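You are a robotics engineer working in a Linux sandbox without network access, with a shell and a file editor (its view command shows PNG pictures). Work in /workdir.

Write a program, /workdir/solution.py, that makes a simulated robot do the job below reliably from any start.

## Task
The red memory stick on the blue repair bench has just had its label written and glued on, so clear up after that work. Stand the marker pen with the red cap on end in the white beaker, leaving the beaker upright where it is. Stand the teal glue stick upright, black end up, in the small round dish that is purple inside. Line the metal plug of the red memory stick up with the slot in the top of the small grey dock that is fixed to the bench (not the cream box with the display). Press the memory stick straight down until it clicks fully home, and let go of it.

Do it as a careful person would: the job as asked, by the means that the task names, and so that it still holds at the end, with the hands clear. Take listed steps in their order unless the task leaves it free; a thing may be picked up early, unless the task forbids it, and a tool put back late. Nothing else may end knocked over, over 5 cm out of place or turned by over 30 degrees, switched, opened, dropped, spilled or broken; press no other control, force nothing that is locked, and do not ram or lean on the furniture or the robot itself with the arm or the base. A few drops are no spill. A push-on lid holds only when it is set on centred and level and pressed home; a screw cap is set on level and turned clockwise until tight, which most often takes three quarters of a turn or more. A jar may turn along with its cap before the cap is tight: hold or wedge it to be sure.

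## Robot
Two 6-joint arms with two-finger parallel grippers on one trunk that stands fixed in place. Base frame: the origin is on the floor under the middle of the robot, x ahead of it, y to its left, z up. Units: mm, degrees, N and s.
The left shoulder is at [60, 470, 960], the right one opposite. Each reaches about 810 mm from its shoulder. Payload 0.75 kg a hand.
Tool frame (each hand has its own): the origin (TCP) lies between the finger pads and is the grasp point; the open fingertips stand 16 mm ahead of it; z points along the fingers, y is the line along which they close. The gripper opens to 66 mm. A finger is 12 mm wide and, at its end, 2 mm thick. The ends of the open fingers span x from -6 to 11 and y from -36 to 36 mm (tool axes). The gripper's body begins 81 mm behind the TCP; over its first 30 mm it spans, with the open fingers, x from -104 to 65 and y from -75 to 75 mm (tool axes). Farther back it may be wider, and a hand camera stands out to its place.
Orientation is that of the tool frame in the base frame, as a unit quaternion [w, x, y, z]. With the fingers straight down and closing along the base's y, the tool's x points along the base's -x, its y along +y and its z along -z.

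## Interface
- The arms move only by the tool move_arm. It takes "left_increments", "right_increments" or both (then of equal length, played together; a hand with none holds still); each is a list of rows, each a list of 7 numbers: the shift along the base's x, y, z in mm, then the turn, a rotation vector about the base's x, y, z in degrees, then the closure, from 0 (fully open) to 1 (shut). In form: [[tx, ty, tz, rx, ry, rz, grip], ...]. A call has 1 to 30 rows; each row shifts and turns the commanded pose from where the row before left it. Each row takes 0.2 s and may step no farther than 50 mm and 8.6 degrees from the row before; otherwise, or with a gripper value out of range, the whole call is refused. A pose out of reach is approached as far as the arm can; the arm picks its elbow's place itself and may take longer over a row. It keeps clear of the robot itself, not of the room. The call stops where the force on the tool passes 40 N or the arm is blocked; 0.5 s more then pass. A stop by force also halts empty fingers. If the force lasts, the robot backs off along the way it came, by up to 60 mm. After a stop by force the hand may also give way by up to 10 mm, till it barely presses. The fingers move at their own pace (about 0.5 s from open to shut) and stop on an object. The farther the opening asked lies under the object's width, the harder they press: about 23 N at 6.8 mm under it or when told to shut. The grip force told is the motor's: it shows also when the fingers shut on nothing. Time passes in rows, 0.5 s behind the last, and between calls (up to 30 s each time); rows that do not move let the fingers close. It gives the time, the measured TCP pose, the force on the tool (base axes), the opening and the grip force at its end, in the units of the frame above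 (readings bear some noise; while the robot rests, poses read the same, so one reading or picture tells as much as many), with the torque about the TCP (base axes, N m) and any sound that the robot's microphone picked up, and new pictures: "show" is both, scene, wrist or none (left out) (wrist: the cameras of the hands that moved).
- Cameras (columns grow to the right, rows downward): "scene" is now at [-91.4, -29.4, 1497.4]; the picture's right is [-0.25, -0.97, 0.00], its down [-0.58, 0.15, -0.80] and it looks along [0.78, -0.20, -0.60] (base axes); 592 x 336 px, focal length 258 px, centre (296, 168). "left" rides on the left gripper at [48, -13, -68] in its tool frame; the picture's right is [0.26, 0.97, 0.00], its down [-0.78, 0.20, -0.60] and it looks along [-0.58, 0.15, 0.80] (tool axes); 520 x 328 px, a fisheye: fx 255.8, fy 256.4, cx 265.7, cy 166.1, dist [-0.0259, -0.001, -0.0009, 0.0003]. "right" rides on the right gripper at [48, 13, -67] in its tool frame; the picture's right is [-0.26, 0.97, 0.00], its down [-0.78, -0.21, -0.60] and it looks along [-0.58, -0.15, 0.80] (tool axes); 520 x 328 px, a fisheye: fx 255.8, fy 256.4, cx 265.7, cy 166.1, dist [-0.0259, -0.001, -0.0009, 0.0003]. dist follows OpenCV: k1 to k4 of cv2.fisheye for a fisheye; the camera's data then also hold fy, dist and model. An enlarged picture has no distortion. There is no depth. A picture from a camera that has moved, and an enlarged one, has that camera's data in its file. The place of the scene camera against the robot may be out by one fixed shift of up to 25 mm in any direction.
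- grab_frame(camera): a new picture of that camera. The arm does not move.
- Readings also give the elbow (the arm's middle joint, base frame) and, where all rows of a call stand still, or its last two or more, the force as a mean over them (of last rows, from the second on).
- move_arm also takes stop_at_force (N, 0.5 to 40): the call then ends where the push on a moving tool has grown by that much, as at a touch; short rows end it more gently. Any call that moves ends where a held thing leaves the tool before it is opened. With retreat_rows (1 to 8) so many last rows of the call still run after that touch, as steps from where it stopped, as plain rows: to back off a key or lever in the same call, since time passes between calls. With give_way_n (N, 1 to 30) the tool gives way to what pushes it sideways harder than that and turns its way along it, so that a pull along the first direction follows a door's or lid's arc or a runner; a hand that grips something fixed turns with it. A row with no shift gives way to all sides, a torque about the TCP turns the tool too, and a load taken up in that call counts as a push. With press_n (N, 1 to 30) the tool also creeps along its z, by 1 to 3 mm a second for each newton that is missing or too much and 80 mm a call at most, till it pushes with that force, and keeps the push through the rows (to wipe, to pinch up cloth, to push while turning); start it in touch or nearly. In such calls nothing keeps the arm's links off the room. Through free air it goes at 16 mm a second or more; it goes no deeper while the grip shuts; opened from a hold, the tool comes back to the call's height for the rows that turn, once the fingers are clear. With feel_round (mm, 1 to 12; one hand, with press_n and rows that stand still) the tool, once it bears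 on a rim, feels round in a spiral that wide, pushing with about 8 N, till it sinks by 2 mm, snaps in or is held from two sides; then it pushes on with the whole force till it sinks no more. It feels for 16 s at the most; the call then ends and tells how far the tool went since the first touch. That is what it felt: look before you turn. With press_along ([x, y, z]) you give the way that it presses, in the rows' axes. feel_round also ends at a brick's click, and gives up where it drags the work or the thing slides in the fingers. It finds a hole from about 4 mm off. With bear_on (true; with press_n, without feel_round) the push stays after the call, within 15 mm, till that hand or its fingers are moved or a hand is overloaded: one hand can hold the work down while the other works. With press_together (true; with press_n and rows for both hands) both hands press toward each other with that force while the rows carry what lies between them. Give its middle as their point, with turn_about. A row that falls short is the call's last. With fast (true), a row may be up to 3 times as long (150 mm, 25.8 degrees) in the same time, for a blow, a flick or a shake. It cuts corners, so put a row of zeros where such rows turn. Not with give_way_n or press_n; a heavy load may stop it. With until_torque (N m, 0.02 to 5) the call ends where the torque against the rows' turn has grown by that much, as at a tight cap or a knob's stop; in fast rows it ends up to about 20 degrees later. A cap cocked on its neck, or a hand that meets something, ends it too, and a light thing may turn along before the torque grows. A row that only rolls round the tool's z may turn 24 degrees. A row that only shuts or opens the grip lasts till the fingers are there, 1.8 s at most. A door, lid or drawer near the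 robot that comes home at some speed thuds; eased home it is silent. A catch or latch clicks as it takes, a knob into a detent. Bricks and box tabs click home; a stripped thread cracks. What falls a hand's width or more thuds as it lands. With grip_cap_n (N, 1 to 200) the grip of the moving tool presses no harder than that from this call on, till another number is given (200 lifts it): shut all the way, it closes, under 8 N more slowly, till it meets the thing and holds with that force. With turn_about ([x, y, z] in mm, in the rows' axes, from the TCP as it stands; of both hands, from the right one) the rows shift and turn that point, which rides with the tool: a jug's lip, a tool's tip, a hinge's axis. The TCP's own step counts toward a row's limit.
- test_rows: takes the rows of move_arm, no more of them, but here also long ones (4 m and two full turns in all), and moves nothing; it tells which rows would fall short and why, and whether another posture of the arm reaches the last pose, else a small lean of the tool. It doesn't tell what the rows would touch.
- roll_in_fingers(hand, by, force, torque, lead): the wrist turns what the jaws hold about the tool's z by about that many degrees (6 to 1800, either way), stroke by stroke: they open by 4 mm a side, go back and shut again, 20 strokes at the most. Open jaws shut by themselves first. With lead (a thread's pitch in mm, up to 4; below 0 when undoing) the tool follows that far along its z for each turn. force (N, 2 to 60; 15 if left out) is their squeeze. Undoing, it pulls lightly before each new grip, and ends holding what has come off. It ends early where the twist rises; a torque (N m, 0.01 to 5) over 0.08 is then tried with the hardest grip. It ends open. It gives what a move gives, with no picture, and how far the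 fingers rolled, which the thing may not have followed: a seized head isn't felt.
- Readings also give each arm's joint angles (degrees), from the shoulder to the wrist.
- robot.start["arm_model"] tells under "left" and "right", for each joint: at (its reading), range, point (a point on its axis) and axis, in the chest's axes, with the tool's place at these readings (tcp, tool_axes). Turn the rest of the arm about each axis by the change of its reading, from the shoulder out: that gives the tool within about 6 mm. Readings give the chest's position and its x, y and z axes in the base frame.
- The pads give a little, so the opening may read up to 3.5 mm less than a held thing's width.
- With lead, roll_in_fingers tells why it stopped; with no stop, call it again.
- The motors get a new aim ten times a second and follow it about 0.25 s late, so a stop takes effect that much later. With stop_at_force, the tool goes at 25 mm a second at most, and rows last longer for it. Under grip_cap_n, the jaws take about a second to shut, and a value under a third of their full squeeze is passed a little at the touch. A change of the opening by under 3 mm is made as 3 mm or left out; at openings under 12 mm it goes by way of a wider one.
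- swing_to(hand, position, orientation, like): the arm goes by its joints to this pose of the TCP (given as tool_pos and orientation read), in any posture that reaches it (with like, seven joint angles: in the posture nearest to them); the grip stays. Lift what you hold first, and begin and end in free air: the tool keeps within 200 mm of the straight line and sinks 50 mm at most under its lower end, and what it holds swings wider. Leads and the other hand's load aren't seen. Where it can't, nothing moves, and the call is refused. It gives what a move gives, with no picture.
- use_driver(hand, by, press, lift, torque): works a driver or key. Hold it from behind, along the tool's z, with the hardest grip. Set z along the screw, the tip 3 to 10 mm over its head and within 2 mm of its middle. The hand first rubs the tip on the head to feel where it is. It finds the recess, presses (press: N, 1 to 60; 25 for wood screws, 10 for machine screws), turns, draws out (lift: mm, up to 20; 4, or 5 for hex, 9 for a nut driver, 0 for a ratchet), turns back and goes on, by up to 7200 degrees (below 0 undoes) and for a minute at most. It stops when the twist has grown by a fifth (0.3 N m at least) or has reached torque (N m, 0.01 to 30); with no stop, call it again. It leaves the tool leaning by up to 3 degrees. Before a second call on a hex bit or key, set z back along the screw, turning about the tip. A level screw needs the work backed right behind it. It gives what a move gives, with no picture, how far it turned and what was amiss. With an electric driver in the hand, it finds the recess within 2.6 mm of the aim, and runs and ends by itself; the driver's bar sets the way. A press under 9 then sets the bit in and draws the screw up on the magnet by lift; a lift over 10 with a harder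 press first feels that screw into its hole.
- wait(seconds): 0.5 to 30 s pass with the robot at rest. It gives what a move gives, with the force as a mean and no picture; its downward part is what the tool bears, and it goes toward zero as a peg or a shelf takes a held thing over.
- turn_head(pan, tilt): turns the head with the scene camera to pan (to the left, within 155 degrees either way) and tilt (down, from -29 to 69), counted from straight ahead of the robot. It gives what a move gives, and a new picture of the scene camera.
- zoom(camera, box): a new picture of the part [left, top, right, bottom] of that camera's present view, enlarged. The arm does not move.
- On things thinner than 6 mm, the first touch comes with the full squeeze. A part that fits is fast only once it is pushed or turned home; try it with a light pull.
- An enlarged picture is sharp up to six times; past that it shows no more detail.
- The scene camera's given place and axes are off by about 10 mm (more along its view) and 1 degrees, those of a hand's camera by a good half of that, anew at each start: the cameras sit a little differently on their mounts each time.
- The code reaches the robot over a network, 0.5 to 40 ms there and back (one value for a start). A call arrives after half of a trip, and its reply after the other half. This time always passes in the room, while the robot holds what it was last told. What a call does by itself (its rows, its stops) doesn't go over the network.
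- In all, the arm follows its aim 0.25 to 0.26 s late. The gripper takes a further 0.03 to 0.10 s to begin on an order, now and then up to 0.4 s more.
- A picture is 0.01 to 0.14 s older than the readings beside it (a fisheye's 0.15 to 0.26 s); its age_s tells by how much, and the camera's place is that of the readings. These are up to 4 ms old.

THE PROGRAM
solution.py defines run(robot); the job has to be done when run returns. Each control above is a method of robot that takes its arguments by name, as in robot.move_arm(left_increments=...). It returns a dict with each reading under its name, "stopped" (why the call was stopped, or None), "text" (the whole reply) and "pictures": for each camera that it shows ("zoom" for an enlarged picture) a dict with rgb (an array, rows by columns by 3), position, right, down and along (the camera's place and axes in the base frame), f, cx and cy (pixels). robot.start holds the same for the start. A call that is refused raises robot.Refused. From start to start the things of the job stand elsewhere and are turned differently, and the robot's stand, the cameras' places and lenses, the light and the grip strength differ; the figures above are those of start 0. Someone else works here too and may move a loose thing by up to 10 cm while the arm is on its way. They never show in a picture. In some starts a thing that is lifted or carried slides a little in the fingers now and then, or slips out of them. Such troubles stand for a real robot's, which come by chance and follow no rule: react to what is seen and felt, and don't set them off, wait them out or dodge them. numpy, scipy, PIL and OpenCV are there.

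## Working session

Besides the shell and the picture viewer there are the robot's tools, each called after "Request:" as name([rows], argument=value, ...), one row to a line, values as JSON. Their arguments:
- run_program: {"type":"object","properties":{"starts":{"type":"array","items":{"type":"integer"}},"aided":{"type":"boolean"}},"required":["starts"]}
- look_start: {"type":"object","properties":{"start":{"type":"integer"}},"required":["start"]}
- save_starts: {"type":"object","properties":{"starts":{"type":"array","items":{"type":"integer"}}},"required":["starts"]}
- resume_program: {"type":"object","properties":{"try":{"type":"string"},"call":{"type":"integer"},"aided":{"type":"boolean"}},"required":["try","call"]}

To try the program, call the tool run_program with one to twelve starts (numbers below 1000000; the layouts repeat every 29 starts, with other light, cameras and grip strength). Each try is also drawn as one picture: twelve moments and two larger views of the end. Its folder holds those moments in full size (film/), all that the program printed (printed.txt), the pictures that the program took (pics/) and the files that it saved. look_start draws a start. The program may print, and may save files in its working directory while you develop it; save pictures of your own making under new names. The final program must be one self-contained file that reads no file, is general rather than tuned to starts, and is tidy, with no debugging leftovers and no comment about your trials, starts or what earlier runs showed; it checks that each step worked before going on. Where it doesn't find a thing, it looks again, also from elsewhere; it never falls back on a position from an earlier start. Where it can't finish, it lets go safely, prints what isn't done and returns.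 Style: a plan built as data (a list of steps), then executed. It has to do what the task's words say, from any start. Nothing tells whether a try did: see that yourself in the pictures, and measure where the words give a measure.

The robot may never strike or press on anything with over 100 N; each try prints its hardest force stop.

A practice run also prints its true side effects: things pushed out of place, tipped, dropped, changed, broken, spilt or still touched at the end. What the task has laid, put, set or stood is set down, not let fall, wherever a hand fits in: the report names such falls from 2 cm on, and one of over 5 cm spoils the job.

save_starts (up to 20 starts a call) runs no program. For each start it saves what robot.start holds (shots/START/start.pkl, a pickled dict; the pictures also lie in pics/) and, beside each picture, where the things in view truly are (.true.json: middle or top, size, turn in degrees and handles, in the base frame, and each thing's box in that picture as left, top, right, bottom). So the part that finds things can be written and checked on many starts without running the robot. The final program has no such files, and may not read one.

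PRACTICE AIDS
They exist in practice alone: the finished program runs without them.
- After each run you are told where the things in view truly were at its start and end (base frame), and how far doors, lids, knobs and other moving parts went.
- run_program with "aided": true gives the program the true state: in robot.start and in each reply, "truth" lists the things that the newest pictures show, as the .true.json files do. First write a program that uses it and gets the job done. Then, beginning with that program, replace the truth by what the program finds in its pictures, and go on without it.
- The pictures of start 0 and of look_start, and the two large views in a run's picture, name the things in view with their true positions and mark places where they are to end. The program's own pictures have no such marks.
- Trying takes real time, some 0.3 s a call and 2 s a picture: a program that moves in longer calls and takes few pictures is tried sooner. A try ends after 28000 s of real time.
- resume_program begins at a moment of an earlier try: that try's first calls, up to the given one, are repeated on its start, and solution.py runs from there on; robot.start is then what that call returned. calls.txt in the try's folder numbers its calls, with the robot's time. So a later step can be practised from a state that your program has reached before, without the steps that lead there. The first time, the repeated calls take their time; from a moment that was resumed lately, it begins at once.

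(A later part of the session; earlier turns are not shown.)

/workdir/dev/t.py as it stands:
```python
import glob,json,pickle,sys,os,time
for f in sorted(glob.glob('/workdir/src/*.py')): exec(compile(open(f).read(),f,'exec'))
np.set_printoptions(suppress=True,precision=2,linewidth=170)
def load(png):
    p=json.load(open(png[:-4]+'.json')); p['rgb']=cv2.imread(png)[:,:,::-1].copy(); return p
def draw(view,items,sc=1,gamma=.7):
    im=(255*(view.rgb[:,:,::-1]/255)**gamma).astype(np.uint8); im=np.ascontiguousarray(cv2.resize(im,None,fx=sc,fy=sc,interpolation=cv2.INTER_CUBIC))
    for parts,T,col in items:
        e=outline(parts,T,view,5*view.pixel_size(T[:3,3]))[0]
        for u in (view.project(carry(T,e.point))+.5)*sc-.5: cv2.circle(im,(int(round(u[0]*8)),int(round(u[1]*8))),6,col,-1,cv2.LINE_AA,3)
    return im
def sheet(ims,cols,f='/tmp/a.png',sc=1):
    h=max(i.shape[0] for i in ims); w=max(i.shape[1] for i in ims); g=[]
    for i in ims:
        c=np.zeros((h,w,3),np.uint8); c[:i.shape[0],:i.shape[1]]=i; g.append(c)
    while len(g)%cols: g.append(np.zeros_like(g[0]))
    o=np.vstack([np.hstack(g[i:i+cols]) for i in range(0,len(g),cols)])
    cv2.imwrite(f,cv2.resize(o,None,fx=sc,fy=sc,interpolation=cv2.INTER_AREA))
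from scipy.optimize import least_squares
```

```bash
cd /workdir; cat src/f_look.py src/g_plan.py
```

```text
# ----------------------------------------------------------------- looking

SEEN, CLEAR = 0.6, 0.75                   # likeness from which a thing counts as seen, and as beyond doubt
ON_BENCH = (20, 20, 0.5, 0.5, 0.5, 10)    # how far a fit may stray, in mm and degrees
NEAR_BENCH = (20, 20, 6, 1, 1, 10)
FREE = (25, 25, 25, 4, 4, 4)
IN_FINGERS = (7, 0.7, 7, 1.5, 8, 1.5)
WORK_AREA = np.array([[120.0, -500.0], [950.0, 600.0]])
GRID = 4.0


def bench_grid(height):
    """Points over the work area; rows run along y and columns along x."""
    grid = np.mgrid[tuple(slice(low, high, GRID) for low, high in WORK_AREA.T)].T
    return np.insert(grid, 2, height, axis=-1)


def locate(parts, guesses, view, radius, grain, spread, blockers=(), keep=4):
    """The pose near the guesses that is most like the picture, and its likeness."""
    found = [fit(parts, guesses[0], view, spread, share * grain, blockers, colours=False) for share in (0.6, 1.8)]
    for T in search(parts, guesses, view, radius, grain, blockers, keep):
        for slack in (2.5 * grain, grain):
            T = fit(parts, T, view, spread, slack, blockers)
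        found.append(T)
    handicaps = [0.03 * min(np.linalg.norm(straying(T, guesses[0]) / spread), 4) for T in found]
    fits = [likeness(parts, T, view, blockers, handicap) for T, handicap in zip(found, handicaps)]
    return max(fits, key=lambda one: one.evidence)[:2]


def slides(hold):
    """The poses that a held thing may have slid into: along its axis and about the pads."""
    pads = pose((0, 0, FINGER_TIP - 5))
    return [pads @ pose(R=rot(y=swing)) @ inv(pads) @ hold @ pose((0, 0, along))
            for along in (0, -5, 5, -11, 11, -18, 18) for swing in (0, -7, 7, -15, 15, -24, 24, -35, 35)]


class Workshop:
    """The robot and what it knows about the things on the bench."""

    def __init__(self, robot):
        self.robot = robot
        self.arms = {name: Arm(robot, name) for name in SIDE}
        self.things = make_things()
        self.lenses = {name: View(picture) for name, picture in robot.start["pictures"].items()}
        self.head_given = self.lenses["scene"].camera
        self.head_fix = np.eye(4)
        self.overview = None   # the last view of the whole work area

    def standing(self, *but):
        """The things whose places are known and that no hand holds."""
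        held = [arm.held for arm in self.arms.values()]
        return [thing for thing in self.things.values() if thing.pose is not None and thing not in [*held, *but]]

    def placed(self, camera, given):
        """Where a camera truly is, from the place that its picture gives."""
        if camera == "scene":
            return self.head_fix @ given
        arm = self.arms[camera]
        mount = np.eye(4) if arm.mount is None else arm.mount
        return arm.pose @ mount @ pose(arm.camera[:3, 3], arm.measured[:3, :3].T @ given[:3, :3])

    def picture(self, camera, points=None, margin=25.0):
        """A new view from a camera: the whole of it, or the part round some points."""
        lens, arm = self.lenses[camera], self.arms.get(camera)
        if points is None:
            reply = self.robot.grab_frame(camera=camera)
        else:
            lens.camera = self.placed(camera, arm.measured @ arm.camera if arm else self.head_given)
            pixels, border = lens.project(points), margin / lens.pixel_size(points.mean(0))
            low, high = np.clip([pixels.min(0) - border, pixels.max(0) + border], 0, lens.size)
            half = np.minimum(np.maximum((high - low) / 2, [50, 30]), lens.size / 2)
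            middle = np.clip((low + high) / 2, half, lens.size - half)
            reply = self.robot.zoom(camera=camera, box=[int(v) for v in np.r_[middle - half, middle + half]])
        picture, = reply["pictures"].values()
        return View(picture, self.placed(camera, camera_pose(picture)))

    def blockers(self, camera, *but):
        """The parts that may hide something from a camera, each with its pose."""
        found = [(part, thing.pose) for thing in self.standing(*but) for part in thing.parts]
        for name, arm in self.arms.items():
            front, rear = finger_parts(round(arm.opening))
            if camera in (name, "scene"):
                found += [(part, arm.pose) for part in front + rear + HAND_BODY * (camera == "scene")]
                if arm.held and arm.held not in but:
                    found += [(part, arm.pose @ arm.hold) for part in arm.held.parts]
        return found

    def vacant(self, thing, T):
        """Whether no other thing is known to fill the place of this pose."""
        points = carry(T, 0.8 * thing.points)
        return all(part.depth(carry(inv(other.pose), points)).min() > -3
                   for other in self.standing(thing) for part in other.parts
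                   if "dish" not in (thing.name, other.name) and other.inside is not thing)

    def candidates(self, thing, camera, view):
        """Resting poses of a thing that a view makes likely, sought at the patches of its colour."""
        key = thing.parts[0]
        pixel = view.pixel_size(np.r_[WORK_AREA.mean(0), BENCH_TOP])
        grain, size = max(thing.grain, 1.3 * pixel), np.median(np.ptp(key.corners, axis=0)) / pixel
        patch, around, bench = (cv2.GaussianBlur(view.mask(colour), (0, 0), share * size)
                                for colour, share in ((key.colour, 0.25), (key.colour, 0.9), ("bench", 0.9)))
        merit = (patch - around) * np.minimum(bench, 0.3)
        poses = []
        for R, yaws in thing.rests:
            ways = [thing.resting((0, 0), rot(z=yaw) @ R) for yaw in yaws]
            places = bench_grid(carry(ways[0], key.corners.mean(0))[2])
            pixels = view.project(places)
            score = sample(merit, pixels) * view.inside(pixels)
            for _ in range(8):
                place = places[np.unravel_index(score.argmax(), score.shape)]
                if score.max() > 0.01:
                    poses += [shifted(T, place - carry(T, key.corners.mean(0))) for T in ways]
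                score[np.linalg.norm(places - place, axis=-1) < max(25, 0.5 * size * pixel)] = 0
        blockers = self.blockers(camera, thing)
        found = [fit(thing.parts, T, view, ON_BENCH, 2 * grain, blockers)
                 for T in search(thing.parts, poses, view, 3.5 * grain, grain, keep=12)]
        found = [T for T in found if self.vacant(thing, T)]
        return sorted(found, key=lambda T: -likeness(thing.parts, T, view, blockers).like)[:3]

    def confirm(self, thing, camera, guess, radius=12.0, spread=ON_BENCH):
        """Looks closely where a thing is thought to be. Returns its pose and the likeness."""
        view = self.picture(camera, carry(guess, thing.corners), radius + 12)
        guesses = [varied(guess, np.array([0, 0, 0, 0, 0, yaw])) for yaw in (0, -12, 12, 180)]
        return locate(thing.parts, guesses, view, radius, thing.grain, spread, self.blockers(camera, thing))

    def level_head(self, guess):
        """Corrects the scene camera's height and tilt so that the fixed box stands on the bench."""
        box = self.things["box"]
        T, like = self.confirm(box, "scene", guess, 30.0, FREE)
        if like > SEEN:
            box.pose = box.levelled(T) if box.pose is None else min(
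                (box.pose, box.pose @ pose(R=rot(z=180))), key=lambda B: gap(B, T)[1])
            self.head_fix = box.pose @ inv(T) @ self.head_fix
        return like > SEEN

    def turn_head(self, pan, tilt):
        reply = self.robot.turn_head(pan=float(pan), tilt=float(tilt))
        self.head_given = camera_pose(reply["pictures"]["scene"])
        if self.things["box"].pose is not None:
            self.level_head(self.things["box"].pose)

    def find(self, thing, camera="scene"):
        """Seeks a resting thing with one camera, first where it was. Returns whether it is seen."""
        box = self.things["box"]
        if box.pose is None and not (camera == "scene" and any(
                self.level_head(T) for T in self.candidates(box, camera, self.picture(camera)))):
            return False

        def guesses():
            if thing.pose is not None:
                yield thing.levelled(thing.pose)
            yield from self.candidates(thing, camera, self.picture(camera, carry(box.pose, box.corners), 260))
            yield from self.candidates(thing, camera, self.picture(camera))

        best = SEEN
        for guess in guesses():
            T, like = self.confirm(thing, camera, guess)
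            if like > best and self.vacant(thing, T):
                best, thing.pose = like, thing.levelled(T)
            if best > CLEAR:
                break
        return best > SEEN

    def calibrate(self, arm, view):
        """Finds how the hand camera sits on its mount, from the outline of the fingers."""
        front, rear = finger_parts(round(arm.opening))
        camera, view.camera = view.camera, inv(arm.pose) @ view.camera
        found = []
        for T in search(front, [pose((0, 0, z)) for z in range(-24, 25, 3)], view, 20, 2.0, keep=3):
            for _ in range(2):
                T = fit(front, T, view, (6, 6, 6, 0.5, 0.5, 0.5), 4, [(part, T) for part in rear])
            found.append(likeness(front, T, view, [(part, T) for part in rear]))
        best = max(found, key=lambda one: one.like, default=None)
        if best is None or best.like < CLEAR:
            raise Trouble(f"the {arm.name} camera does not show its fingers clearly")
        arm.mount = inv(best.pose)
        view.camera = arm.pose @ arm.mount @ view.camera

    def take_bearings(self, arm):
        """Corrects an arm's pose by what its camera sees of the known things."""
        view = self.picture(arm.name)
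        if arm.mount is None:
            self.calibrate(arm, view)
        things = [thing for thing in self.standing() if not thing.inside]
        origin = pose(np.mean([thing.pose[:3, 3] for thing in things], axis=0))
        parts = [part.moved(inv(origin) @ thing.pose) for thing in things for part in thing.parts]
        guesses = [varied(origin, np.array([0, 0, z, 0, 0, yaw])) for z in (0, -12, 12) for yaw in (0, -4, 4)]
        blockers = self.blockers(arm.name, *self.standing())
        T, like = locate(parts, guesses, view, 25.0 if arm.shift.any() else 49.0, 7.0, FREE, blockers, keep=2)
        if like > 0.45:
            arm.truly_at(origin @ inv(T) @ arm.pose)

    def sight(self, arm, thing):
        """Finds a resting thing exactly, with the camera of a hand that is near it."""
        T, like = self.confirm(thing, arm.name, thing.pose, 16.0, NEAR_BENCH)
        now = thing.pose if thing.inside else thing.levelled(T)
        if like < SEEN or gap(now, thing.pose)[1] > 25:
            raise Trouble(f"the {thing.name} is not where it was")
        thing.pose = now
        arm.shift += now[:3, 3] - T[:3, 3]

    def watch(self, arm, thing):
        """Finds a loose thing once more, and seeks it afresh if it has been moved."""
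        try:
            self.sight(arm, thing)
        except Trouble:
            if not any(self.find(thing, camera) for camera in ("scene", arm.name)):
                raise

    def inspect_hold(self, arm, view=None):
        """Finds how the held thing sits in the fingers. Returns the likeness of that."""
        thing = arm.held
        view = view or self.picture(arm.name, carry(arm.pose @ arm.hold, thing.corners), 20)
        view.camera = inv(arm.pose) @ view.camera
        blockers = [(part, inv(arm.pose) @ place)
                    for part, place in self.blockers(arm.name, thing, self.things["beaker"])]
        T, like = locate(thing.parts, slides(arm.hold), view, 4.5, 3.0, IN_FINGERS, blockers, keep=6)
        if like > 0.5:
            arm.hold = T
        return like
# ---------------------------------------------------------------- planning

APPROACH = 40.0   # from where the fingers go straight at a thing
LIFT = 45.0
BEST_EASE = 2.0
FAIR_MERIT = 2.2   # of picking and seating together; under it the thing is better moved first

Grip = namedtuple("Grip", "arm hold opening merit")   # hold: the thing's pose in the tool frame
Seat = namedtuple("Seat", "entry final merit")        # poses of the thing, against its target


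def backed(T, distance):
    return T @ pose((0, 0, -distance))


def room(shop, T, opening, ignore=(), load=None):
    """The hand's distance, with the points of its load, from the bench and the things on it."""
    tips, rest = hand_points(round(opening))
    rest = carry(T, rest if load is None else np.vstack([rest, load]))
    points = np.vstack([carry(T, tips), rest])
    return min([rest[:, 2].min() - BENCH_TOP, FAR] + [thing.distance(points) for thing in shop.standing(*ignore)])


def ease(shop, arm, poses, opening, ignore=()):
    """How comfortably a hand takes these poses: None if it cannot, else up to BEST_EASE."""
    postures = list(itertools.takewhile(lambda q: joint_room(q) > 1, map(arm.posture, poses)))
    if len(postures) < len(poses):
        return None
    spaces = list(itertools.takewhile(lambda space: space > 3, (room(shop, T, opening, ignore) for T in poses)))
    if len(spaces) < len(poses):
        return None
    stretch = max(0, STRETCHED - min(q[2] for q in postures)) / 90
    return (BEST_EASE - np.exp(-min(map(joint_room, postures)) / 6) - np.exp(-(min(spaces) - 3) / 7)
            - stretch - (max(abs(q[3]) for q in postures) / 170) ** 2)


def grip_poses(thing, stations):
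    """Tool poses in which the fingers can close on a resting thing, at stations along its axis.

    Each comes with the angle by which the hand is rolled about a lying thing to gain reach.
    """
    middle, axis = thing.pose[:3, 3], thing.pose[:3, 2]
    if abs(axis[2]) > 0.9:
        turns = range(0, 360, 15 if thing.round else 180)
        for turn, tilt, station in itertools.product(turns, (35, 45, 55, 65), stations):
            yield backed(pose(middle + axis * station, leaning(heading(thing.pose[:3, 1]) + turn, tilt)), 5), 0
        return
    rolls = [roll for roll in range(-28, 29, 7) if abs(roll) <= thing.most_roll]
    half = np.ptp(carry(thing.pose, thing.corners) @ np.cross(axis, UP)) / 2
    for way, tilt, spin, roll, station in itertools.product((1, -1), range(0, 51, 5), (0, 180), rolls, stations):
        R = rot(*(roll * axis)) @ leaning(heading(way * axis), tilt, spin)
        height = BENCH_TOP + 0.3 + np.abs(R[2]) @ [4.9, half + 1.7, FINGER_TIP]
        yield backed(pose(middle + axis * station, R), (height - middle[2]) / abs(R[2, 2])), abs(roll)


def pick_ease(shop, arm, thing, T, opening):
    return ease(shop, arm, [T, raised(T, LIFT), backed(T, APPROACH)], opening, [thing])


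def grips(shop, arms, thing, stations, side=0):
    """The ways in which the arms can pick a thing up, the best first.

    With side 1 or -1 the thing must reach out towards the hand camera or away from it.
    """
    found = []
    for arm, (T, roll) in itertools.product(arms, grip_poses(thing, stations)):
        hold = inv(T) @ thing.pose
        if side * hold[0, 3] < 0 or joint_room(arm.posture(T)) < 1:
            continue
        loss = (roll / thing.most_roll) ** 1.5 + sum(
            0.4 for tried in thing.tried if tried.arm is arm and gap(tried.hold, hold)[1] < 9)
        for play, tightness in ((16, 0.0), (9, 0.25)):
            opening = thing.across(hold) + play
            merit = pick_ease(shop, arm, thing, T, opening)
            if merit is not None:
                found.append(Grip(arm, hold, opening, merit - loss - tightness))
                break
    return sorted(found, key=lambda grip: -grip.merit)


def seats(shop, step, arm, hold):
    """The ways in which an arm can stand a thing that it holds so in the step's target."""
    thing, target = shop.things[step.thing], shop.things[step.into]
    flip = rot(x=180.0 * (inv(hold)[2, 3] < 0 and step.either_end))
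    for yaw, lean in itertools.product(step.yaws, step.leans):
        R = rot(z=yaw) @ flip
        R = rot(*(lean * R @ hold[1, :3])) @ R
        up = R[:, 2] * np.sign(R[2, 2])
        final = pose(thing.length / 6 * up * [1, 1, 0] + UP * (step.floor - (thing.corners @ R[2]).min()), R)
        entry = shifted(final, up * step.depth - unit(R @ hold[2, :3] * [1, 1, 0]) * step.standoff)
        merit = ease(shop, arm, [target.pose @ T @ inv(hold) for T in (final, entry)], thing.across(hold) + 10, [thing])
        if merit is not None:
            yield Seat(entry, final, merit - 0.3 * abs(lean) / max(*step.leans, 1))


def best_way(shop, step, arms, known):
    """The best grip that both picks the step's thing up and seats it, or None.

    known keeps how well each kind of hold can be seated.
    """
    best = None
    for grip in grips(shop, arms, shop.things[step.thing], step.stations, step.side):
        if best and grip.merit + BEST_EASE < best.merit + 0.1:
            break
        tool = inv(grip.hold)
        kind = (grip.arm.name, *np.round(tool[2] / [0.05, 0.05, 0.05, 6]), *np.round(tool[0, :3], 1) * (len(step.yaws) < 3))
        if kind not in known:
            known[kind] = max((seat.merit for seat in seats(shop, step, grip.arm, grip.hold)), default=None)
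        if known[kind] is not None and (best is None or grip.merit + known[kind] > best.merit):
            best = grip._replace(merit=grip.merit + known[kind])
    return best


def spots(shop, thing):
    """Poses in which a thing could rest, the same side up, on bare parts of the bench, in mixed order."""
    grid = bench_grid(BENCH_TOP)
    pixels = shop.overview.project(grid)
    bare = (sample(shop.overview.mask("bench"), pixels) > 0.3) & shop.overview.inside(pixels)
    margin = cv2.distanceTransform(np.uint8(bare), cv2.DIST_L2, 3) * GRID
    places = grid[::4, ::4][margin[::4, ::4] > 25]
    ways = [(place, yaw) for place in places for yaw in range(0, 360, 20)
            if np.linalg.norm(place - thing.pose[:3, 3]) < 260]
    for k in np.random.default_rng(0).permutation(len(ways)):
        T = thing.resting(ways[k][0], rot(z=ways[k][1]) @ thing.pose[:3, :3])
        points = carry(T, thing.points)
        if (sample(margin, (points[None, :, :2] - WORK_AREA[0]) / GRID).min() > 12
                and all(other.distance(points) > 20 for other in shop.standing(thing))):
            yield T


def better_place(shop, step):
    """A grip, and a pose to set the step's thing down in with it, from which the step can be done."""
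    thing = shop.things[step.thing]
    ways, now, known, found = grips(shop, shop.arms.values(), thing, step.stations), thing.pose, {}, []
    for T in itertools.islice(spots(shop, thing), 120):
        eases = ((grip, pick_ease(shop, grip.arm, thing, T @ inv(grip.hold), grip.opening)) for grip in ways[:150])
        grip, merit = next(((grip, merit) for grip, merit in eases if (merit or 0) > 1), (None, None))
        if grip:
            thing.pose = T
            onward = best_way(shop, step, shop.arms.values(), known)
            thing.pose = now
            found += [(grip.merit + merit + onward.merit, grip, T)] if onward and onward.merit > FAIR_MERIT else []
        if len(found) >= 5:
            break
    return max(found, key=lambda item: item[0], default=(0, None, None))[1:]
```

```bash
cd /workdir; cat src/h_moves.py src/i_plug.py src/x_check.py src/y_steps.py src/z_run.py
```

```text
# ------------------------------------------------------------------- moves


def travel(shop, arm, goal):
    """Takes an arm to a joint posture, lifting it from the shoulder where things are in the way."""
    load = carry(arm.hold, arm.held.points) if arm.held else None
    ceiling = wrist_height(arm.name, arm.parked) + 5

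    def lifts(q):
        lifted = [q - [0, by, 0, 0, 0, 0] for by in (0, 4, 8, 13, 20, 30)]
        return lifted[:1] + [p for p in lifted[1:] if wrist_height(arm.name, p) < ceiling]

    def shortfall(path):
        poses = [arm.corrected(forward(arm.name, q)) for q in [arm.q] + path]
        space = np.array([room(shop, T, arm.opening, load=load) for T in poses])
        way = np.cumsum([0] + [gap(A, B)[0] for A, B in zip(poses, poses[1:])])
        wanted = np.minimum(space[0] + 0.2 * way, space[-1] + 0.2 * (way[-1] - way))
        return (np.minimum(wanted, arm.berth) - space).max()

    best = np.inf, None
    for first, last in sorted(itertools.product(lifts(arm.q), lifts(goal)), key=lambda ends: -ends[0][1] - ends[1][1]):
        path = by_joints(arm.q, first, last, goal)
        best = min(best, (shortfall(path), path), key=lambda item: item[0])
        if best[0] < 3:
            break
    arm.follow(best[1])


def look_at(shop, arm, point, axes, distances):
    """Points an open hand at a point, turned as nearly as it can like axes, and takes its bearings."""
    hinge = unit(np.cross(point - shoulder(arm.name), UP))
    for spare, lean, distance in itertools.product((15, 0), range(0, 61, 10), distances):
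        R = rot(*(lean * hinge)) @ axes
        T = pose(point - R @ [-0.15, 0, 1] * distance, R)
        if joint_room(arm.posture(T)) > spare and room(shop, T, FULL_OPENING) >= arm.berth:
            if arm.opening < FULL_OPENING - 3:
                arm.set_opening(FULL_OPENING)
            travel(shop, arm, arm.posture(T))
            shop.take_bearings(arm)
            return
    raise Trouble(f"the {arm.name} hand cannot get a look at the bench there")


def look_over(shop, grip, thing):
    """Brings a hand near a thing, and makes sure that nothing has been moved meanwhile."""
    look_at(shop, grip.arm, thing.pose[:3, 3], (thing.pose @ inv(grip.hold))[:3, :3], (130, 100, 170, 220))
    for other in shop.standing(thing):
        if not other.fixed and not other.inside and other.pose[2, 3] > BENCH_TOP + 30:
            shop.find(other)
    shop.sight(grip.arm, thing)


def check_hold(shop, arm):
    """Makes sure that the thing is still between the fingers, and finds how it sits there."""
    if not arm.holding():
        raise Trouble(f"the {arm.held.name} is not between the fingers")
    shop.inspect_hold(arm)


def pick(shop, grip, thing):
    """Takes a thing between the fingers and lifts it."""
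    arm = grip.arm
    arm.set_opening(grip.opening)
    travel(shop, arm, arm.posture(backed(thing.pose @ inv(grip.hold), APPROACH)))
    shop.sight(arm, thing)
    arm.settle(backed(thing.pose @ inv(grip.hold), 0.4 * APPROACH), 1.5, 2)
    shop.sight(arm, thing)
    arm.line(backed(thing.pose @ inv(grip.hold), 3))
    arm.set_opening(thing.across(grip.hold) + 4)
    arm.settle(thing.pose @ inv(grip.hold), 1.0, 2)
    arm.set_opening(0)
    hold = inv(arm.pose) @ thing.pose
    arm.held, arm.hold = thing, shifted(hold, [0, -hold[1, 3], 0])
    thing.inside, thing.clicked = None, False
    arm.line(raised(arm.pose, LIFT))
    check_hold(shop, arm)


def let_go(shop, arm):
    """Opens the fingers a little and draws them back from the thing."""
    thing = arm.held
    thing.pose, arm.held = arm.pose @ arm.hold, None
    arm.set_opening(thing.across(arm.hold) + 12)
    T = arm.pose
    ways = [[between(T, far, s) for s in (0.15, 0.3, 0.5, 0.75, 1)]
            for far in (raised(backed(T, back), up) for back, up in ((55, 0), (40, 25), (20, 45), (0, 55)))]
    way = max(ways, key=lambda poses: sum(room(shop, P, arm.opening, [thing]) for P in poses)
              + 30 * min(0, joint_room(arm.posture(poses[-1]))))
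    arm.line(way[-1])


def lower(shop, arm, T):
    """Lowers the held thing into a pose, makes up for any sliding in the fingers, and lets go."""
    for _ in range(3):
        hold = arm.hold
        arm.settle(T @ inv(hold), 2.0, 2)
        check_hold(shop, arm)
        if max(gap(hold, arm.hold)) < 4:
            break
    let_go(shop, arm)


def set_down(shop, arm, T):
    """Sets the held thing down on the bench in a resting pose."""
    travel(shop, arm, arm.posture(raised(T, LIFT) @ inv(arm.hold)))
    check_hold(shop, arm)
    lower(shop, arm, raised(T, -1.5))


def best_seat(shop, step, arm):
    seat = max(seats(shop, step, arm, arm.hold), key=lambda seat: seat.merit, default=None)
    if seat is None:
        raise Trouble(f"the {arm.held.name} cannot be brought to its place as it is held")
    return seat


def bring_over(shop, step, arm):
    """Carries the held thing to just above the step's target. Returns the seat to lower it into."""
    target = shop.things[step.into]
    for _ in range(3):
        seat = best_seat(shop, step, arm)
        aim = target.pose @ seat.entry @ inv(arm.hold)
        travel(shop, arm, arm.posture(raised(aim, 8)))
        check_hold(shop, arm)
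        if not target.fixed:
            shop.watch(arm, target)
        if np.all(np.less(gap(aim, target.pose @ seat.entry @ inv(arm.hold)), (20, 7))):
            return seat
    raise Trouble(f"the {arm.held.name} does not come to rest above the {target.name}")


def sink_in(shop, step, arm):
    """Lowers the held thing through the mouth of the step's target to its floor, and lets go."""
    thing, target = arm.held, shop.things[step.into]
    seat = bring_over(shop, step, arm)
    arm.settle(target.pose @ seat.entry @ inv(arm.hold), 2.5, 2)
    arm.settle(target.pose @ seat.final @ inv(arm.hold), 2.0, 2)
    thing.inside = target
    let_go(shop, arm)


def stand_on(shop, step, arm):
    """Sets the held thing down on the step's target, so that it stands by itself."""
    target = shop.things[step.into]
    seat = bring_over(shop, step, arm)
    arm.settle(target.pose @ seat.entry @ inv(arm.hold), 2.5, 2)
    lower(shop, arm, target.pose @ seat.final)


def plug_offset(shop, arm, home, doubt):
    """From one close view, corrects the arm's pose and its hold. Returns the plug's way from home.

    doubt is how far, in mm, the arm may be from where it is thought to be.
    """
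    stick, dock = arm.held, shop.things["dock"]
    both = np.vstack([carry(arm.pose @ arm.hold, stick.corners), carry(dock.pose, dock.corners)])
    view = shop.picture(arm.name, both, 3)
    guesses = [raised(dock.pose, share * doubt) for share in (0, -0.3, 0.3, -0.6, 0.6)]
    T, like = locate(dock.parts, guesses, view, doubt, 2.5, doubt * np.repeat([0.7, 0.2], 3),
                     shop.blockers(arm.name, dock))
    if like > SEEN:
        arm.truly_at(dock.pose @ inv(T) @ arm.pose)
        view.camera = dock.pose @ inv(T) @ view.camera
    if shop.inspect_hold(arm, view) < SEEN or like < SEEN and doubt > 10:
        raise Trouble("the hand camera does not show the plug and the slot clearly")
    tip = [0, 0, -stick.length / 2]
    return carry(arm.pose @ arm.hold, tip) - carry(home, tip)


def press_home(arm, home):
    """Pushes the held stick straight down, harder step by step, then eases off to a light push."""
    slack, trim = arm.command - arm.q, np.zeros(3)
    level = home @ inv(arm.hold)
    arm.sounds.clear()
    for force in range(3, 31, 3):
        clicked, off = arm.clicked, arm.pose[:3, 3] - level[:3, 3]
        trim -= 0.7 * off * [1, 1, 0]
        q = arm.posture(shifted(level, trim + UP * off[2]))
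        arm.send([q + slack + strain(arm.name, q, -force * UP)] * 3)
        if clicked or off[2] < -5:
            break
    light = arm.q - arm.lag - PLAY / 2 + strain(arm.name, arm.q, -7 * UP)
    arm.send([arm.command + (light - arm.command) * share for share in (0.3, 0.6, 1, 1)])


def plug_in(shop, step, arm):
    """Lines the held stick's plug up with the dock's slot, presses it home and lets go."""
    stick, dock = arm.held, shop.things[step.into]
    seat = bring_over(shop, step, arm)
    home = dock.pose @ seat.final
    arm.line(dock.pose @ seat.entry @ inv(arm.hold))
    plug_offset(shop, arm, home, 16)
    for _ in range(4):
        for height, doubt in ((14, 7), (8.5, 4), (8.5, 4), (8.5, 4), (8.5, 4)):
            arm.settle(raised(home, height) @ inv(arm.hold), height / 10, 2)
            offset = plug_offset(shop, arm, home, doubt)
            if np.hypot(*offset[:2]) < 1.2 and offset[2] < 11:
                break
        arm.line(raised(home, 0.5) @ inv(arm.hold), 2.0, free=False)
        if plug_offset(shop, arm, home, 1.5)[2] < 4.5:
            press_home(arm, home)
            if arm.clicked:
                let_go(shop, arm)
                stick.pose, stick.inside, stick.clicked = home, dock, arm.clicked
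                return
        arm.line(raised(arm.pose, 12), 3.0)
        check_hold(shop, arm)
    raise Trouble("the memory stick does not click home")


# ------------------------------------------------------------------ checks


def pen_in_beaker(shop, pen, beaker, camera):
    """Whether a red end of the pen shows in the mouth of the beaker."""
    mouth = carry(beaker.pose, turned((42, 45), (54, 80), sides=16))
    view = shop.picture(camera, mouth, 15)
    region = cv2.fillConvexPoly(np.zeros_like(view.mask("red")), cv2.convexHull(np.int32(view.project(mouth))), 1)
    if (view.mask("red") * region).sum() * view.pixel_size(mouth[0]) ** 2 < 40:
        return False
    pen.pose = raised(beaker.pose, 12)
    return True


def glue_in_dish(shop, glue, dish, camera):
    """Whether the glue stick is seen upright, black end up, inside the rim of the dish."""
    T, like = shop.confirm(glue, camera, raised(glue.resting(dish.pose[:3, 3], np.eye(3)), 3), 22.0)
    if like < SEEN or np.linalg.norm(T[:2, 3] - dish.pose[:2, 3]) > 21:
        return False
    glue.pose = T
    return True


def stick_in_dock(shop, stick, dock, camera):
    """Whether the memory stick is seen standing in the slot of the dock."""
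    home = raised(dock.pose, SLOT_FLOOR + stick.length / 2)
    T, like = shop.confirm(stick, camera, home, 4.0, (3, 3, 1, 2, 2, 2))
    if like < SEEN or gap(T, home)[0] > 6:
        return False
    stick.pose = home
    return True


# -------------------------------------------------------------------- plan

# A step takes a thing and stands it in a target, by place; check tells whether it is seen there.
#   clicks: whether it must also have clicked home
#   stations: where the fingers may take the thing, along its axis from its middle
#   side: whether the held thing reaches towards the hand camera (1) or away from it (-1)
#   either_end, yaws, leans: how the thing may be turned in the target
#   floor: where its lower end comes to, from the target's middle
#   depth, standoff: how far above that, and how far back, it is first held for a look
Step = namedtuple("Step", "words thing into place check clicks stations side either_end yaws leans "
                          "floor depth standoff")

PLAN = [
    Step("stand the marker pen in the beaker", "pen", "beaker", sink_in, pen_in_beaker, clicks=False,
         stations=(-56, -47, 47, 54), side=-1, either_end=True, yaws=range(0, 360, 15),
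         leans=(0, -8, 8, -16, 16), floor=-50.0, depth=130.0, standoff=0.0),
    Step("stand the glue stick in the dish", "glue", "dish", stand_on, glue_in_dish, clicks=False,
         stations=(7, 18), side=1, either_end=False, yaws=range(0, 360, 15),
         leans=(0, -4, 4), floor=-3.5, depth=30.0, standoff=0.0),
    Step("press the memory stick into the dock", "stick", "dock", plug_in, stick_in_dock, clicks=True,
         stations=(12,), side=1, either_end=False, yaws=(0, 180),
         leans=(0,), floor=SLOT_FLOOR, depth=18.0, standoff=30.0),
]
TRIES = 7   # for each step
DONE, OPEN, UNSEEN = "done", "open", "unseen"
def clear_hands(shop):
    """Sets down whatever a hand still holds, and takes both hands off the bench."""
    for arm in shop.arms.values():
        thing = arm.held
        if arm.holding():
            shop.inspect_hold(arm)
            arm.line(raised(arm.pose, 15))
            free = itertools.chain([thing.pose] * shop.vacant(thing, thing.pose), spots(shop, thing))
            set_down(shop, arm, next((T for T in free if pick_ease(
                shop, arm, thing, raised(T, 3) @ inv(arm.hold), arm.opening + 12) is not None), thing.pose))
        arm.held = None
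        if np.abs(arm.q - arm.parked).max() > 5:
            if room(shop, arm.pose, arm.opening) < 10:
                arm.line(raised(backed(arm.pose, 25), 15))
            travel(shop, arm, arm.parked)


def viewpoints(shop):
    """Cameras to look with, one after another: the head as it is, the head turned, then each hand."""
    yield "scene"
    known = [thing.pose[:3, 3] for thing in shop.standing()]
    middle = np.mean(known, axis=0) if known else np.r_[WORK_AREA.mean(0), BENCH_TOP]
    ray = middle - shop.head_given[:3, 3]
    for aside in (0, -20, 20):
        shop.turn_head(heading(ray) + aside, angle(ray, UP) - 90)
        yield "scene"
    for arm in shop.arms.values() if known else ():
        point = middle + 0.2 * (shoulder(arm.name) - middle) * [1, 1, 0]
        look_at(shop, arm, point, leaning(heading(point - shoulder(arm.name)), 5), (220, 170, 270))
        yield arm.name
        travel(shop, arm, arm.parked)


def assess(shop, step, camera, found):
    """What one camera tells about a step. found collects the targets that have been seen afresh."""
    thing, target = shop.things[step.thing], shop.things[step.into]
    if target not in found and not shop.find(target, camera):
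        return UNSEEN
    found.add(target)
    thing.inside = target if thing.pose is not None and step.check(shop, thing, target, camera) else None
    if thing.inside:
        return DONE if thing.clicked == step.clicks else OPEN
    return OPEN if shop.find(thing, camera) else UNSEEN


def review(shop, wanted):
    """Looks at the whole job afresh, from elsewhere too while one of the wanted steps is unseen."""
    states, found = dict.fromkeys(PLAN, UNSEEN), set()
    for camera in viewpoints(shop):
        states.update({step: assess(shop, step, camera, found) for step in PLAN if states[step] == UNSEEN})
        if all(states[step] != UNSEEN for step in wanted):
            break
    clear_hands(shop)
    return states


def carry_out(shop, step):
    """Does one step. Where its thing lies awkwardly, it is first set down in a better place."""
    thing = shop.things[step.thing]
    shop.overview = shop.picture("scene")
    grip = best_way(shop, step, shop.arms.values(), {})
    if not thing.inside and (grip is None or grip.merit < FAIR_MERIT):
        way, spot = better_place(shop, step)
        if way:
            thing.tried.append(way)
            look_over(shop, way, thing)
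            pick(shop, way, thing)
            set_down(shop, way.arm, spot)
            thing.tried.clear()
            clear_hands(shop)
            shop.find(thing)
            grip = best_way(shop, step, shop.arms.values(), {})
    if grip is None:
        raise Trouble(f"no hand can take the {thing.name} so as to {step.words}")
    try:
        look_over(shop, grip, thing)
        grip = best_way(shop, step, [grip.arm], {}) or grip
    finally:
        thing.tried.append(grip)
    pick(shop, grip, thing)
    step.place(shop, step, grip.arm)


def run(robot):
    shop = Workshop(robot)
    tries, states = dict.fromkeys(PLAN, TRIES), dict.fromkeys(PLAN, UNSEEN)
    for _ in range(TRIES * len(PLAN) + 5):
        try:
            clear_hands(shop)
            wanted = [step for step in PLAN if tries[step] > 0]
            states = review(shop, wanted)
            step = next((step for step in wanted if states[step] != DONE), None)
            if step is None:
                break
            tries[step] -= 1 if states[step] == OPEN else 4
            if states[step] == UNSEEN:
                raise Trouble(f"the things are not seen that it takes to {step.words}")
            carry_out(shop, step)
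        except (Trouble, robot.Refused) as trouble:
            print(f"Trouble: {trouble}")
    for step, state in states.items():
        print(f"{'Done' if state == DONE else 'Not done'}: {step.words}")
```

```bash
cd /workdir; cat dev/dbg.py dev/vs.py dev/sum.sh dev/holds.py
```

```text
# ======================= dev logging (not part of the program)
import time,pickle,os,functools,traceback
np.set_printoptions(suppress=True,precision=1,linewidth=170)
_log=None; _depth=[0]; _S={}; _n=[0]
def P(*a):
    global _log
    if _log is None: _log=open('log.txt','w')
    print(' '*_depth[0]+' '.join(str(round(x,2)) if isinstance(x,float) else str(x) for x in a),file=_log,flush=True)
_NAMES={'marker pen':'pen','rinsing beaker':'beaker','bed glue dauber':'glue','glue dish':'dish','memory stick':'stick','memory stick dock':'dock'}
def _nm(x):
    if isinstance(x,(Thing,Arm)): return x.name
    if isinstance(x,str): return x
    if isinstance(x,Grip):
        T=inv(x.hold); return 'grip(%s m%.2f op%.0f at%s z%s x%s)'%(x.arm.name,x.merit,x.opening,T[:3,3],np.round(T[:3,2],2).tolist(),np.round(T[:3,0],2).tolist())
    if hasattr(x,'words'): return x.thing
def _wrap(owner,name,after=None,quiet=False):
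    f=owner[name] if isinstance(owner,dict) else getattr(owner,name)
    @functools.wraps(f)
    def g(*a,**k):
        if not quiet: P(name,*[n for n in map(_nm,a) if n],'#%d'%_S.get('calls',0))
        _depth[0]+=1; t=time.process_time()
        try:
            r=f(*a,**k)
            if after: after(r,*a,**k)
            if time.process_time()-t>3 and name in('best_way','travel','best_seat','find','candidates'): P('cpu',time.process_time()-t)
            return r
        except Trouble as e:
            if not getattr(e,'told',0): P('TROUBLE',e); e.told=1
            raise
        finally: _depth[0]-=1
    if isinstance(owner,dict): owner[name]=g
    else: setattr(owner,name,g)
def _draw(view,items,name):
    im=np.ascontiguousarray((255*(view.rgb[:,:,::-1]/255)**.7).astype(np.uint8))
    for parts,T,col in items:
        e=outline(parts,T,view,6*view.pixel_size(T[:3,3]))[0]
        for u in view.project(carry(T,e.point)).clip(-1e4,1e4): cv2.circle(im,(int(round(u[0]*8)),int(round(u[1]*8))),6,col,-1,cv2.LINE_AA,3)
    _n[0]+=1; cv2.putText(im,'%d %s'%(_n[0],name),(4,14),0,.5,(0,255,255),1)
    cv2.imwrite('v%03d.jpg'%_n[0],im,[1,90]); return _n[0]
def _after_locate(r,parts,guesses,view,*a,**k):
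    T,like=r; G=guesses[0]
    n=_draw(view,[(parts,G,(255,128,0))]+([(parts,T,(0,255,0))] if T is not None else []),'%s %.2f'%(parts[0].colour,like))
    if parts[0].colour=='grey' or a[2][1]<1 or like<.75 and like>.4:
        pk=lambda p:(p.colour,p.corners)
        pickle.dump(dict(png=cv2.imencode('.png',view.rgb.astype(np.uint8))[1],camera=view.camera,focal=view.focal,centre=view.centre,dist=view.dist,parts=[pk(p) for p in parts],guesses=guesses,args=a[:3],blockers=[(pk(p),B) for p,B in a[3]],T=T,like=like,truth=_truth(None)),open('v%03d.pkl'%n,'wb'))
    P('locate v%03d'%n,parts[0].colour,len(parts),'like',float(like),*(('d',T[:3,3]-G[:3,3],rotvec(T[:3,:3]@G[:3,:3].T)) if T is not None else ()))
def _after_line(r,arm,T,*a,**k): P('line err',arm.pose[:3,3]-T[:3,3],rotvec(arm.pose[:3,:3]@T[:3,:3].T),'op',arm.opening,'F',np.array(arm.reply[arm.name+'_force']),'jr %.0f'%joint_room(arm.q))
def _after_bear(r,shop,arm,*a,**k): P('bias',arm.shift,rotvec(arm.twist))
def _truth(shop):
    tr=_S.get('truth',{})
    return {k:(np.array(v['centre']),v.get('yaw'),v.get('tilt')) for k,v in tr.items()}
class _Spy:
    def __init__(s,robot): s.r=robot; s.start=robot.start; s.Refused=robot.Refused; s._see(robot.start)
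    def _see(s,rep):
        for t in rep.get('truth') or []:
            if t['name'] in _NAMES: _S.setdefault('truth',{})[_NAMES[t['name']]]=t
    def __getattr__(s,n):
        def call(**k):
            rep=getattr(s.r,n)(**k); _S['calls']=_S.get('calls',0)+1; s._see(rep)
            for l in rep['text'].split('\n'):
                if any(w in l for w in ('sound','click','thud','heard','stopped','short')): P('TEXT',l[:300])
            return rep
        return call
def _after_hold(r,shop,arm,*a,**k):
    T=inv(arm.hold); P('hold: tool at',T[:3,3],'z',np.round(T[:3,2],2).tolist(),'op',arm.opening,'est',(arm.pose@arm.hold)[:3,3],'true',_truth(shop).get([k for k,v in shop.things.items() if v is arm.held][0]))
def _after_survey(r,shop,t,*a,**k):
    P('found' if r else 'UNSEEN',None if t.pose is None else (t.pose[:3,3],np.round(t.pose[:3,2],2).tolist()),_truth(shop).get([k for k,v in shop.things.items() if v is t][0]))
_G=globals()
_wrap(_G,'locate',_after_locate,True); _wrap(Arm,'line',_after_line,True); _wrap(Workshop,'take_bearings',_after_bear); _wrap(Workshop,'sight'); _wrap(Workshop,'inspect_hold',_after_hold); _wrap(Workshop,'find',_after_survey); _wrap(Workshop,'turn_head')
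_wrap(_G,'best_way',lambda r,*a,**k:P('->',_nm(r)))
_wrap(_G,'best_seat',lambda r,shop,step,arm:P('-> m%.2f'%r.merit,'tool z',np.round((shop.things[step.into].pose@r.final@inv(arm.hold))[:3,2],2).tolist(),'x',np.round((shop.things[step.into].pose@r.final@inv(arm.hold))[:3,0],2).tolist()))
_wrap(_G,'travel',lambda r,shop,arm,goal:P('q',arm.q,'err',arm.q-goal,'op',arm.opening))
for _f in ('clear_hands','look_again','look_at','set_down','look_over','pick','let_go','sink_in','stand_on','plug_in','relocate','recover','carry_out','bring_over','line_up','press_home','lower'):
    if _f in _G: _wrap(_G,_f)
_wrap(Workshop,'watch')
_wrap(_G,'plug_offset',lambda r,*a:P('offset',r))
_send=Arm.send
def _s(arm,commands,**k):
    _send(arm,commands,**k)
    if _S.get('press'): P('push at',arm.pose[:3,3],'F',np.array(arm.reply[arm.name+'_force']),_truth(None).get('stick'))
Arm.send=_s
_press=press_home
def press_home(*a):
    _S['press']=1
    try: return _press(*a)
    finally: _S['press']=0
_wrap(_G,'review',lambda r,*a:P('STATES',list(r.values())))
_lk=likeness
_cal=Workshop.calibrate
def _c(shop,arm,view):
    got=[]
    _G['likeness']=lambda *a:got.append(_lk(*a)) or got[-1]
    try: _cal(shop,arm,view)
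    finally: _G['likeness']=_lk; P('calib',[round(g.like,2) for g in got],None if arm.mount is None else (arm.mount[:3,3],rotvec(arm.mount[:3,:3])))
Workshop.calibrate=_c
_co=carry_out
def carry_out(shop,step,*a):
    if not os.path.exists('start.pkl'): pickle.dump(shop.robot.start,open('start.pkl','wb'))
    _dump(shop,'st%d.pkl'%_S['calls']); return _co(shop,step,*a)
_wrap(_G,'better_place',lambda r,*a:P('->',_nm(r[0]),None if r[1] is None else (r[1][:3,3],heading(r[1][:3,2]))))
_run=run
def run(robot):
    try: _run(_Spy(robot))
    except Exception: P(traceback.format_exc()); raise
    finally: P('END calls',_S.get('calls'),'cpu',time.process_time(),'stick',_truth(None).get('stick'))
def _dump(shop,name):
    key={id(t):k for k,t in shop.things.items()}
    pickle.dump(dict(arms={n:{k:(key.get(id(v)) if k=='held' else v) for k,v in a.__dict__.items() if k not in('robot','reply')} for n,a in shop.arms.items()},
        things={k:(t.pose,key.get(id(t.inside))) for k,t in shop.things.items()},shop={k:v for k,v in shop.__dict__.items() if k in('head_fix','head_given')}),open(name,'wb'))
def _restore(robot,start,path):
    now=robot.start; robot.start=pickle.load(open('/workdir/shots/%d/start.pkl'%start,'rb')) if os.path.exists('/workdir/shots/%d/start.pkl'%start) else pickle.load(open(os.path.dirname(path)+'/start.pkl','rb'))
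    shop=Workshop(robot); s=pickle.load(open(path,'rb'))
    for n,d in s['arms'].items():
        a=shop.arms[n]; a.__dict__.update(d); a.held=shop.things.get(a.held)
        if n+'_tool_pos' in now: a.read(now)
    for k,(T,i) in s['things'].items(): shop.things[k].pose=T; shop.things[k].inside=shop.things.get(i)
    shop.__dict__.update(s['shop']); return shop
import sys,cv2,numpy as np
d=sys.argv[1]; import glob
d=sorted(glob.glob('/workdir/runs/'+d+'*'))[-1] if not d.startswith('/') else d
ims=[cv2.imread(f'{d}/v{int(n):03d}.jpg') for n in sys.argv[2:]]
cols=min(3,len(ims)) if len(ims)!=4 else 2
h=max(i.shape[0] for i in ims); w=max(i.shape[1] for i in ims); g=[]
for i in ims:
    c=np.zeros((h,w,3),np.uint8); c[:i.shape[0],:i.shape[1]]=i; g.append(c)
while len(g)%cols: g.append(np.zeros_like(g[0]))
cv2.imwrite('/tmp/a.png',np.vstack([np.hstack(g[i:i+cols]) for i in range(0,len(g),cols)]))
#!/bin/bash
for d in /workdir/runs/$1*; do echo "== $(basename $d) $(grep END $d/log.txt) $(grep -c '^carry_out' $d/log.txt) rounds, $(grep -c 'better_place' $d/log.txt) reloc"; grep -E "TROUBLE|TEXT|Error|cpu [1-9][0-9]" $d/log.txt | grep -v "END\|heard: snap" | cut -c1-170; grep -v "^Trouble" $d/printed.txt | grep -v "^Done"; done
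exec(open('/workdir/dev/t.py').read())
def loadpk(f):
    d=pickle.load(open(f,'rb'))
    rgb=cv2.imdecode(d['png'],1)
    v=View(dict(rgb=rgb,f=d['focal'][0],fy=d['focal'][1],cx=d['centre'][0]+.5,cy=d['centre'][1]+.5,model='fisheye' if d['dist'] is not None else None,dist=d['dist']),d['camera'])
    d['view']=v; d['parts']=[Part(c,p) for c,p in d['parts']]; d['blockers']=[(Part(c,p),B) for (c,p),B in d['blockers']]
    return d
def kind(d): return {('red',3):'pen',('teal',3):'glue',('red',2):'stick',('grey',2):'dock'}.get((d['parts'][0][0] if isinstance(d['parts'][0],tuple) else d['parts'][0].colour,len(d['parts'])))
def files(k,hold=True):
    out=[]
    for f in sorted(glob.glob('/workdir/runs/0[12]*/v*.pkl')):
        d=pickle.load(open(f,'rb'))
        if kind(d)==k and (d['args'][2][1]<1)==hold: out.append(f)
    return out
def nums(parts,T,view,blockers):
    pixel=view.pixel_size(T[:3,3]); edges,_=outline(parts,T,view,4*pixel,blockers)
    if len(edges.point)<8: return 0,0,0
    _,offset,weight=match(parts,T,view,edges,4,False); P=carry(T,edges.point)
    seen=view.inside(view.project(P),3); ln=seen*4*pixel/np.linalg.norm(P-view.eye,axis=1)*view.focal[0]
    m=weight*np.exp(-(offset/2)**2)
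    return (m*ln*edges.rim).sum()/max((ln*edges.rim).sum(),1),contrast(parts,T,view,max(1.5,2.5*pixel),blockers=blockers)[0],(ln*edges.rim).sum()
if __name__=='__main__':
  for f in files('pen'):
    d=loadpk(f); parts,view,bl=d['parts'],d['view'],d['blockers']; radius,grain,spread=d['args']; g=d['guesses']
    found=[fit(parts,g[0],view,spread,.6*grain,bl,colours=False)]
    for T in search(parts,g,view,radius,grain,bl,4):
        for slack in (2.5*grain,grain): T=fit(parts,T,view,spread,slack,bl)
        found.append(T)
    print(f[14:-4],'%2.0f'%angle(g[0][:3,2]*np.sign(g[0][2,2]),UP),' | '.join('%4.0f s%.2f c%.2f L%4.0f'%(straying(T,g[0])[4],*nums(parts,T,view,bl)) for T in found),flush=True)
```

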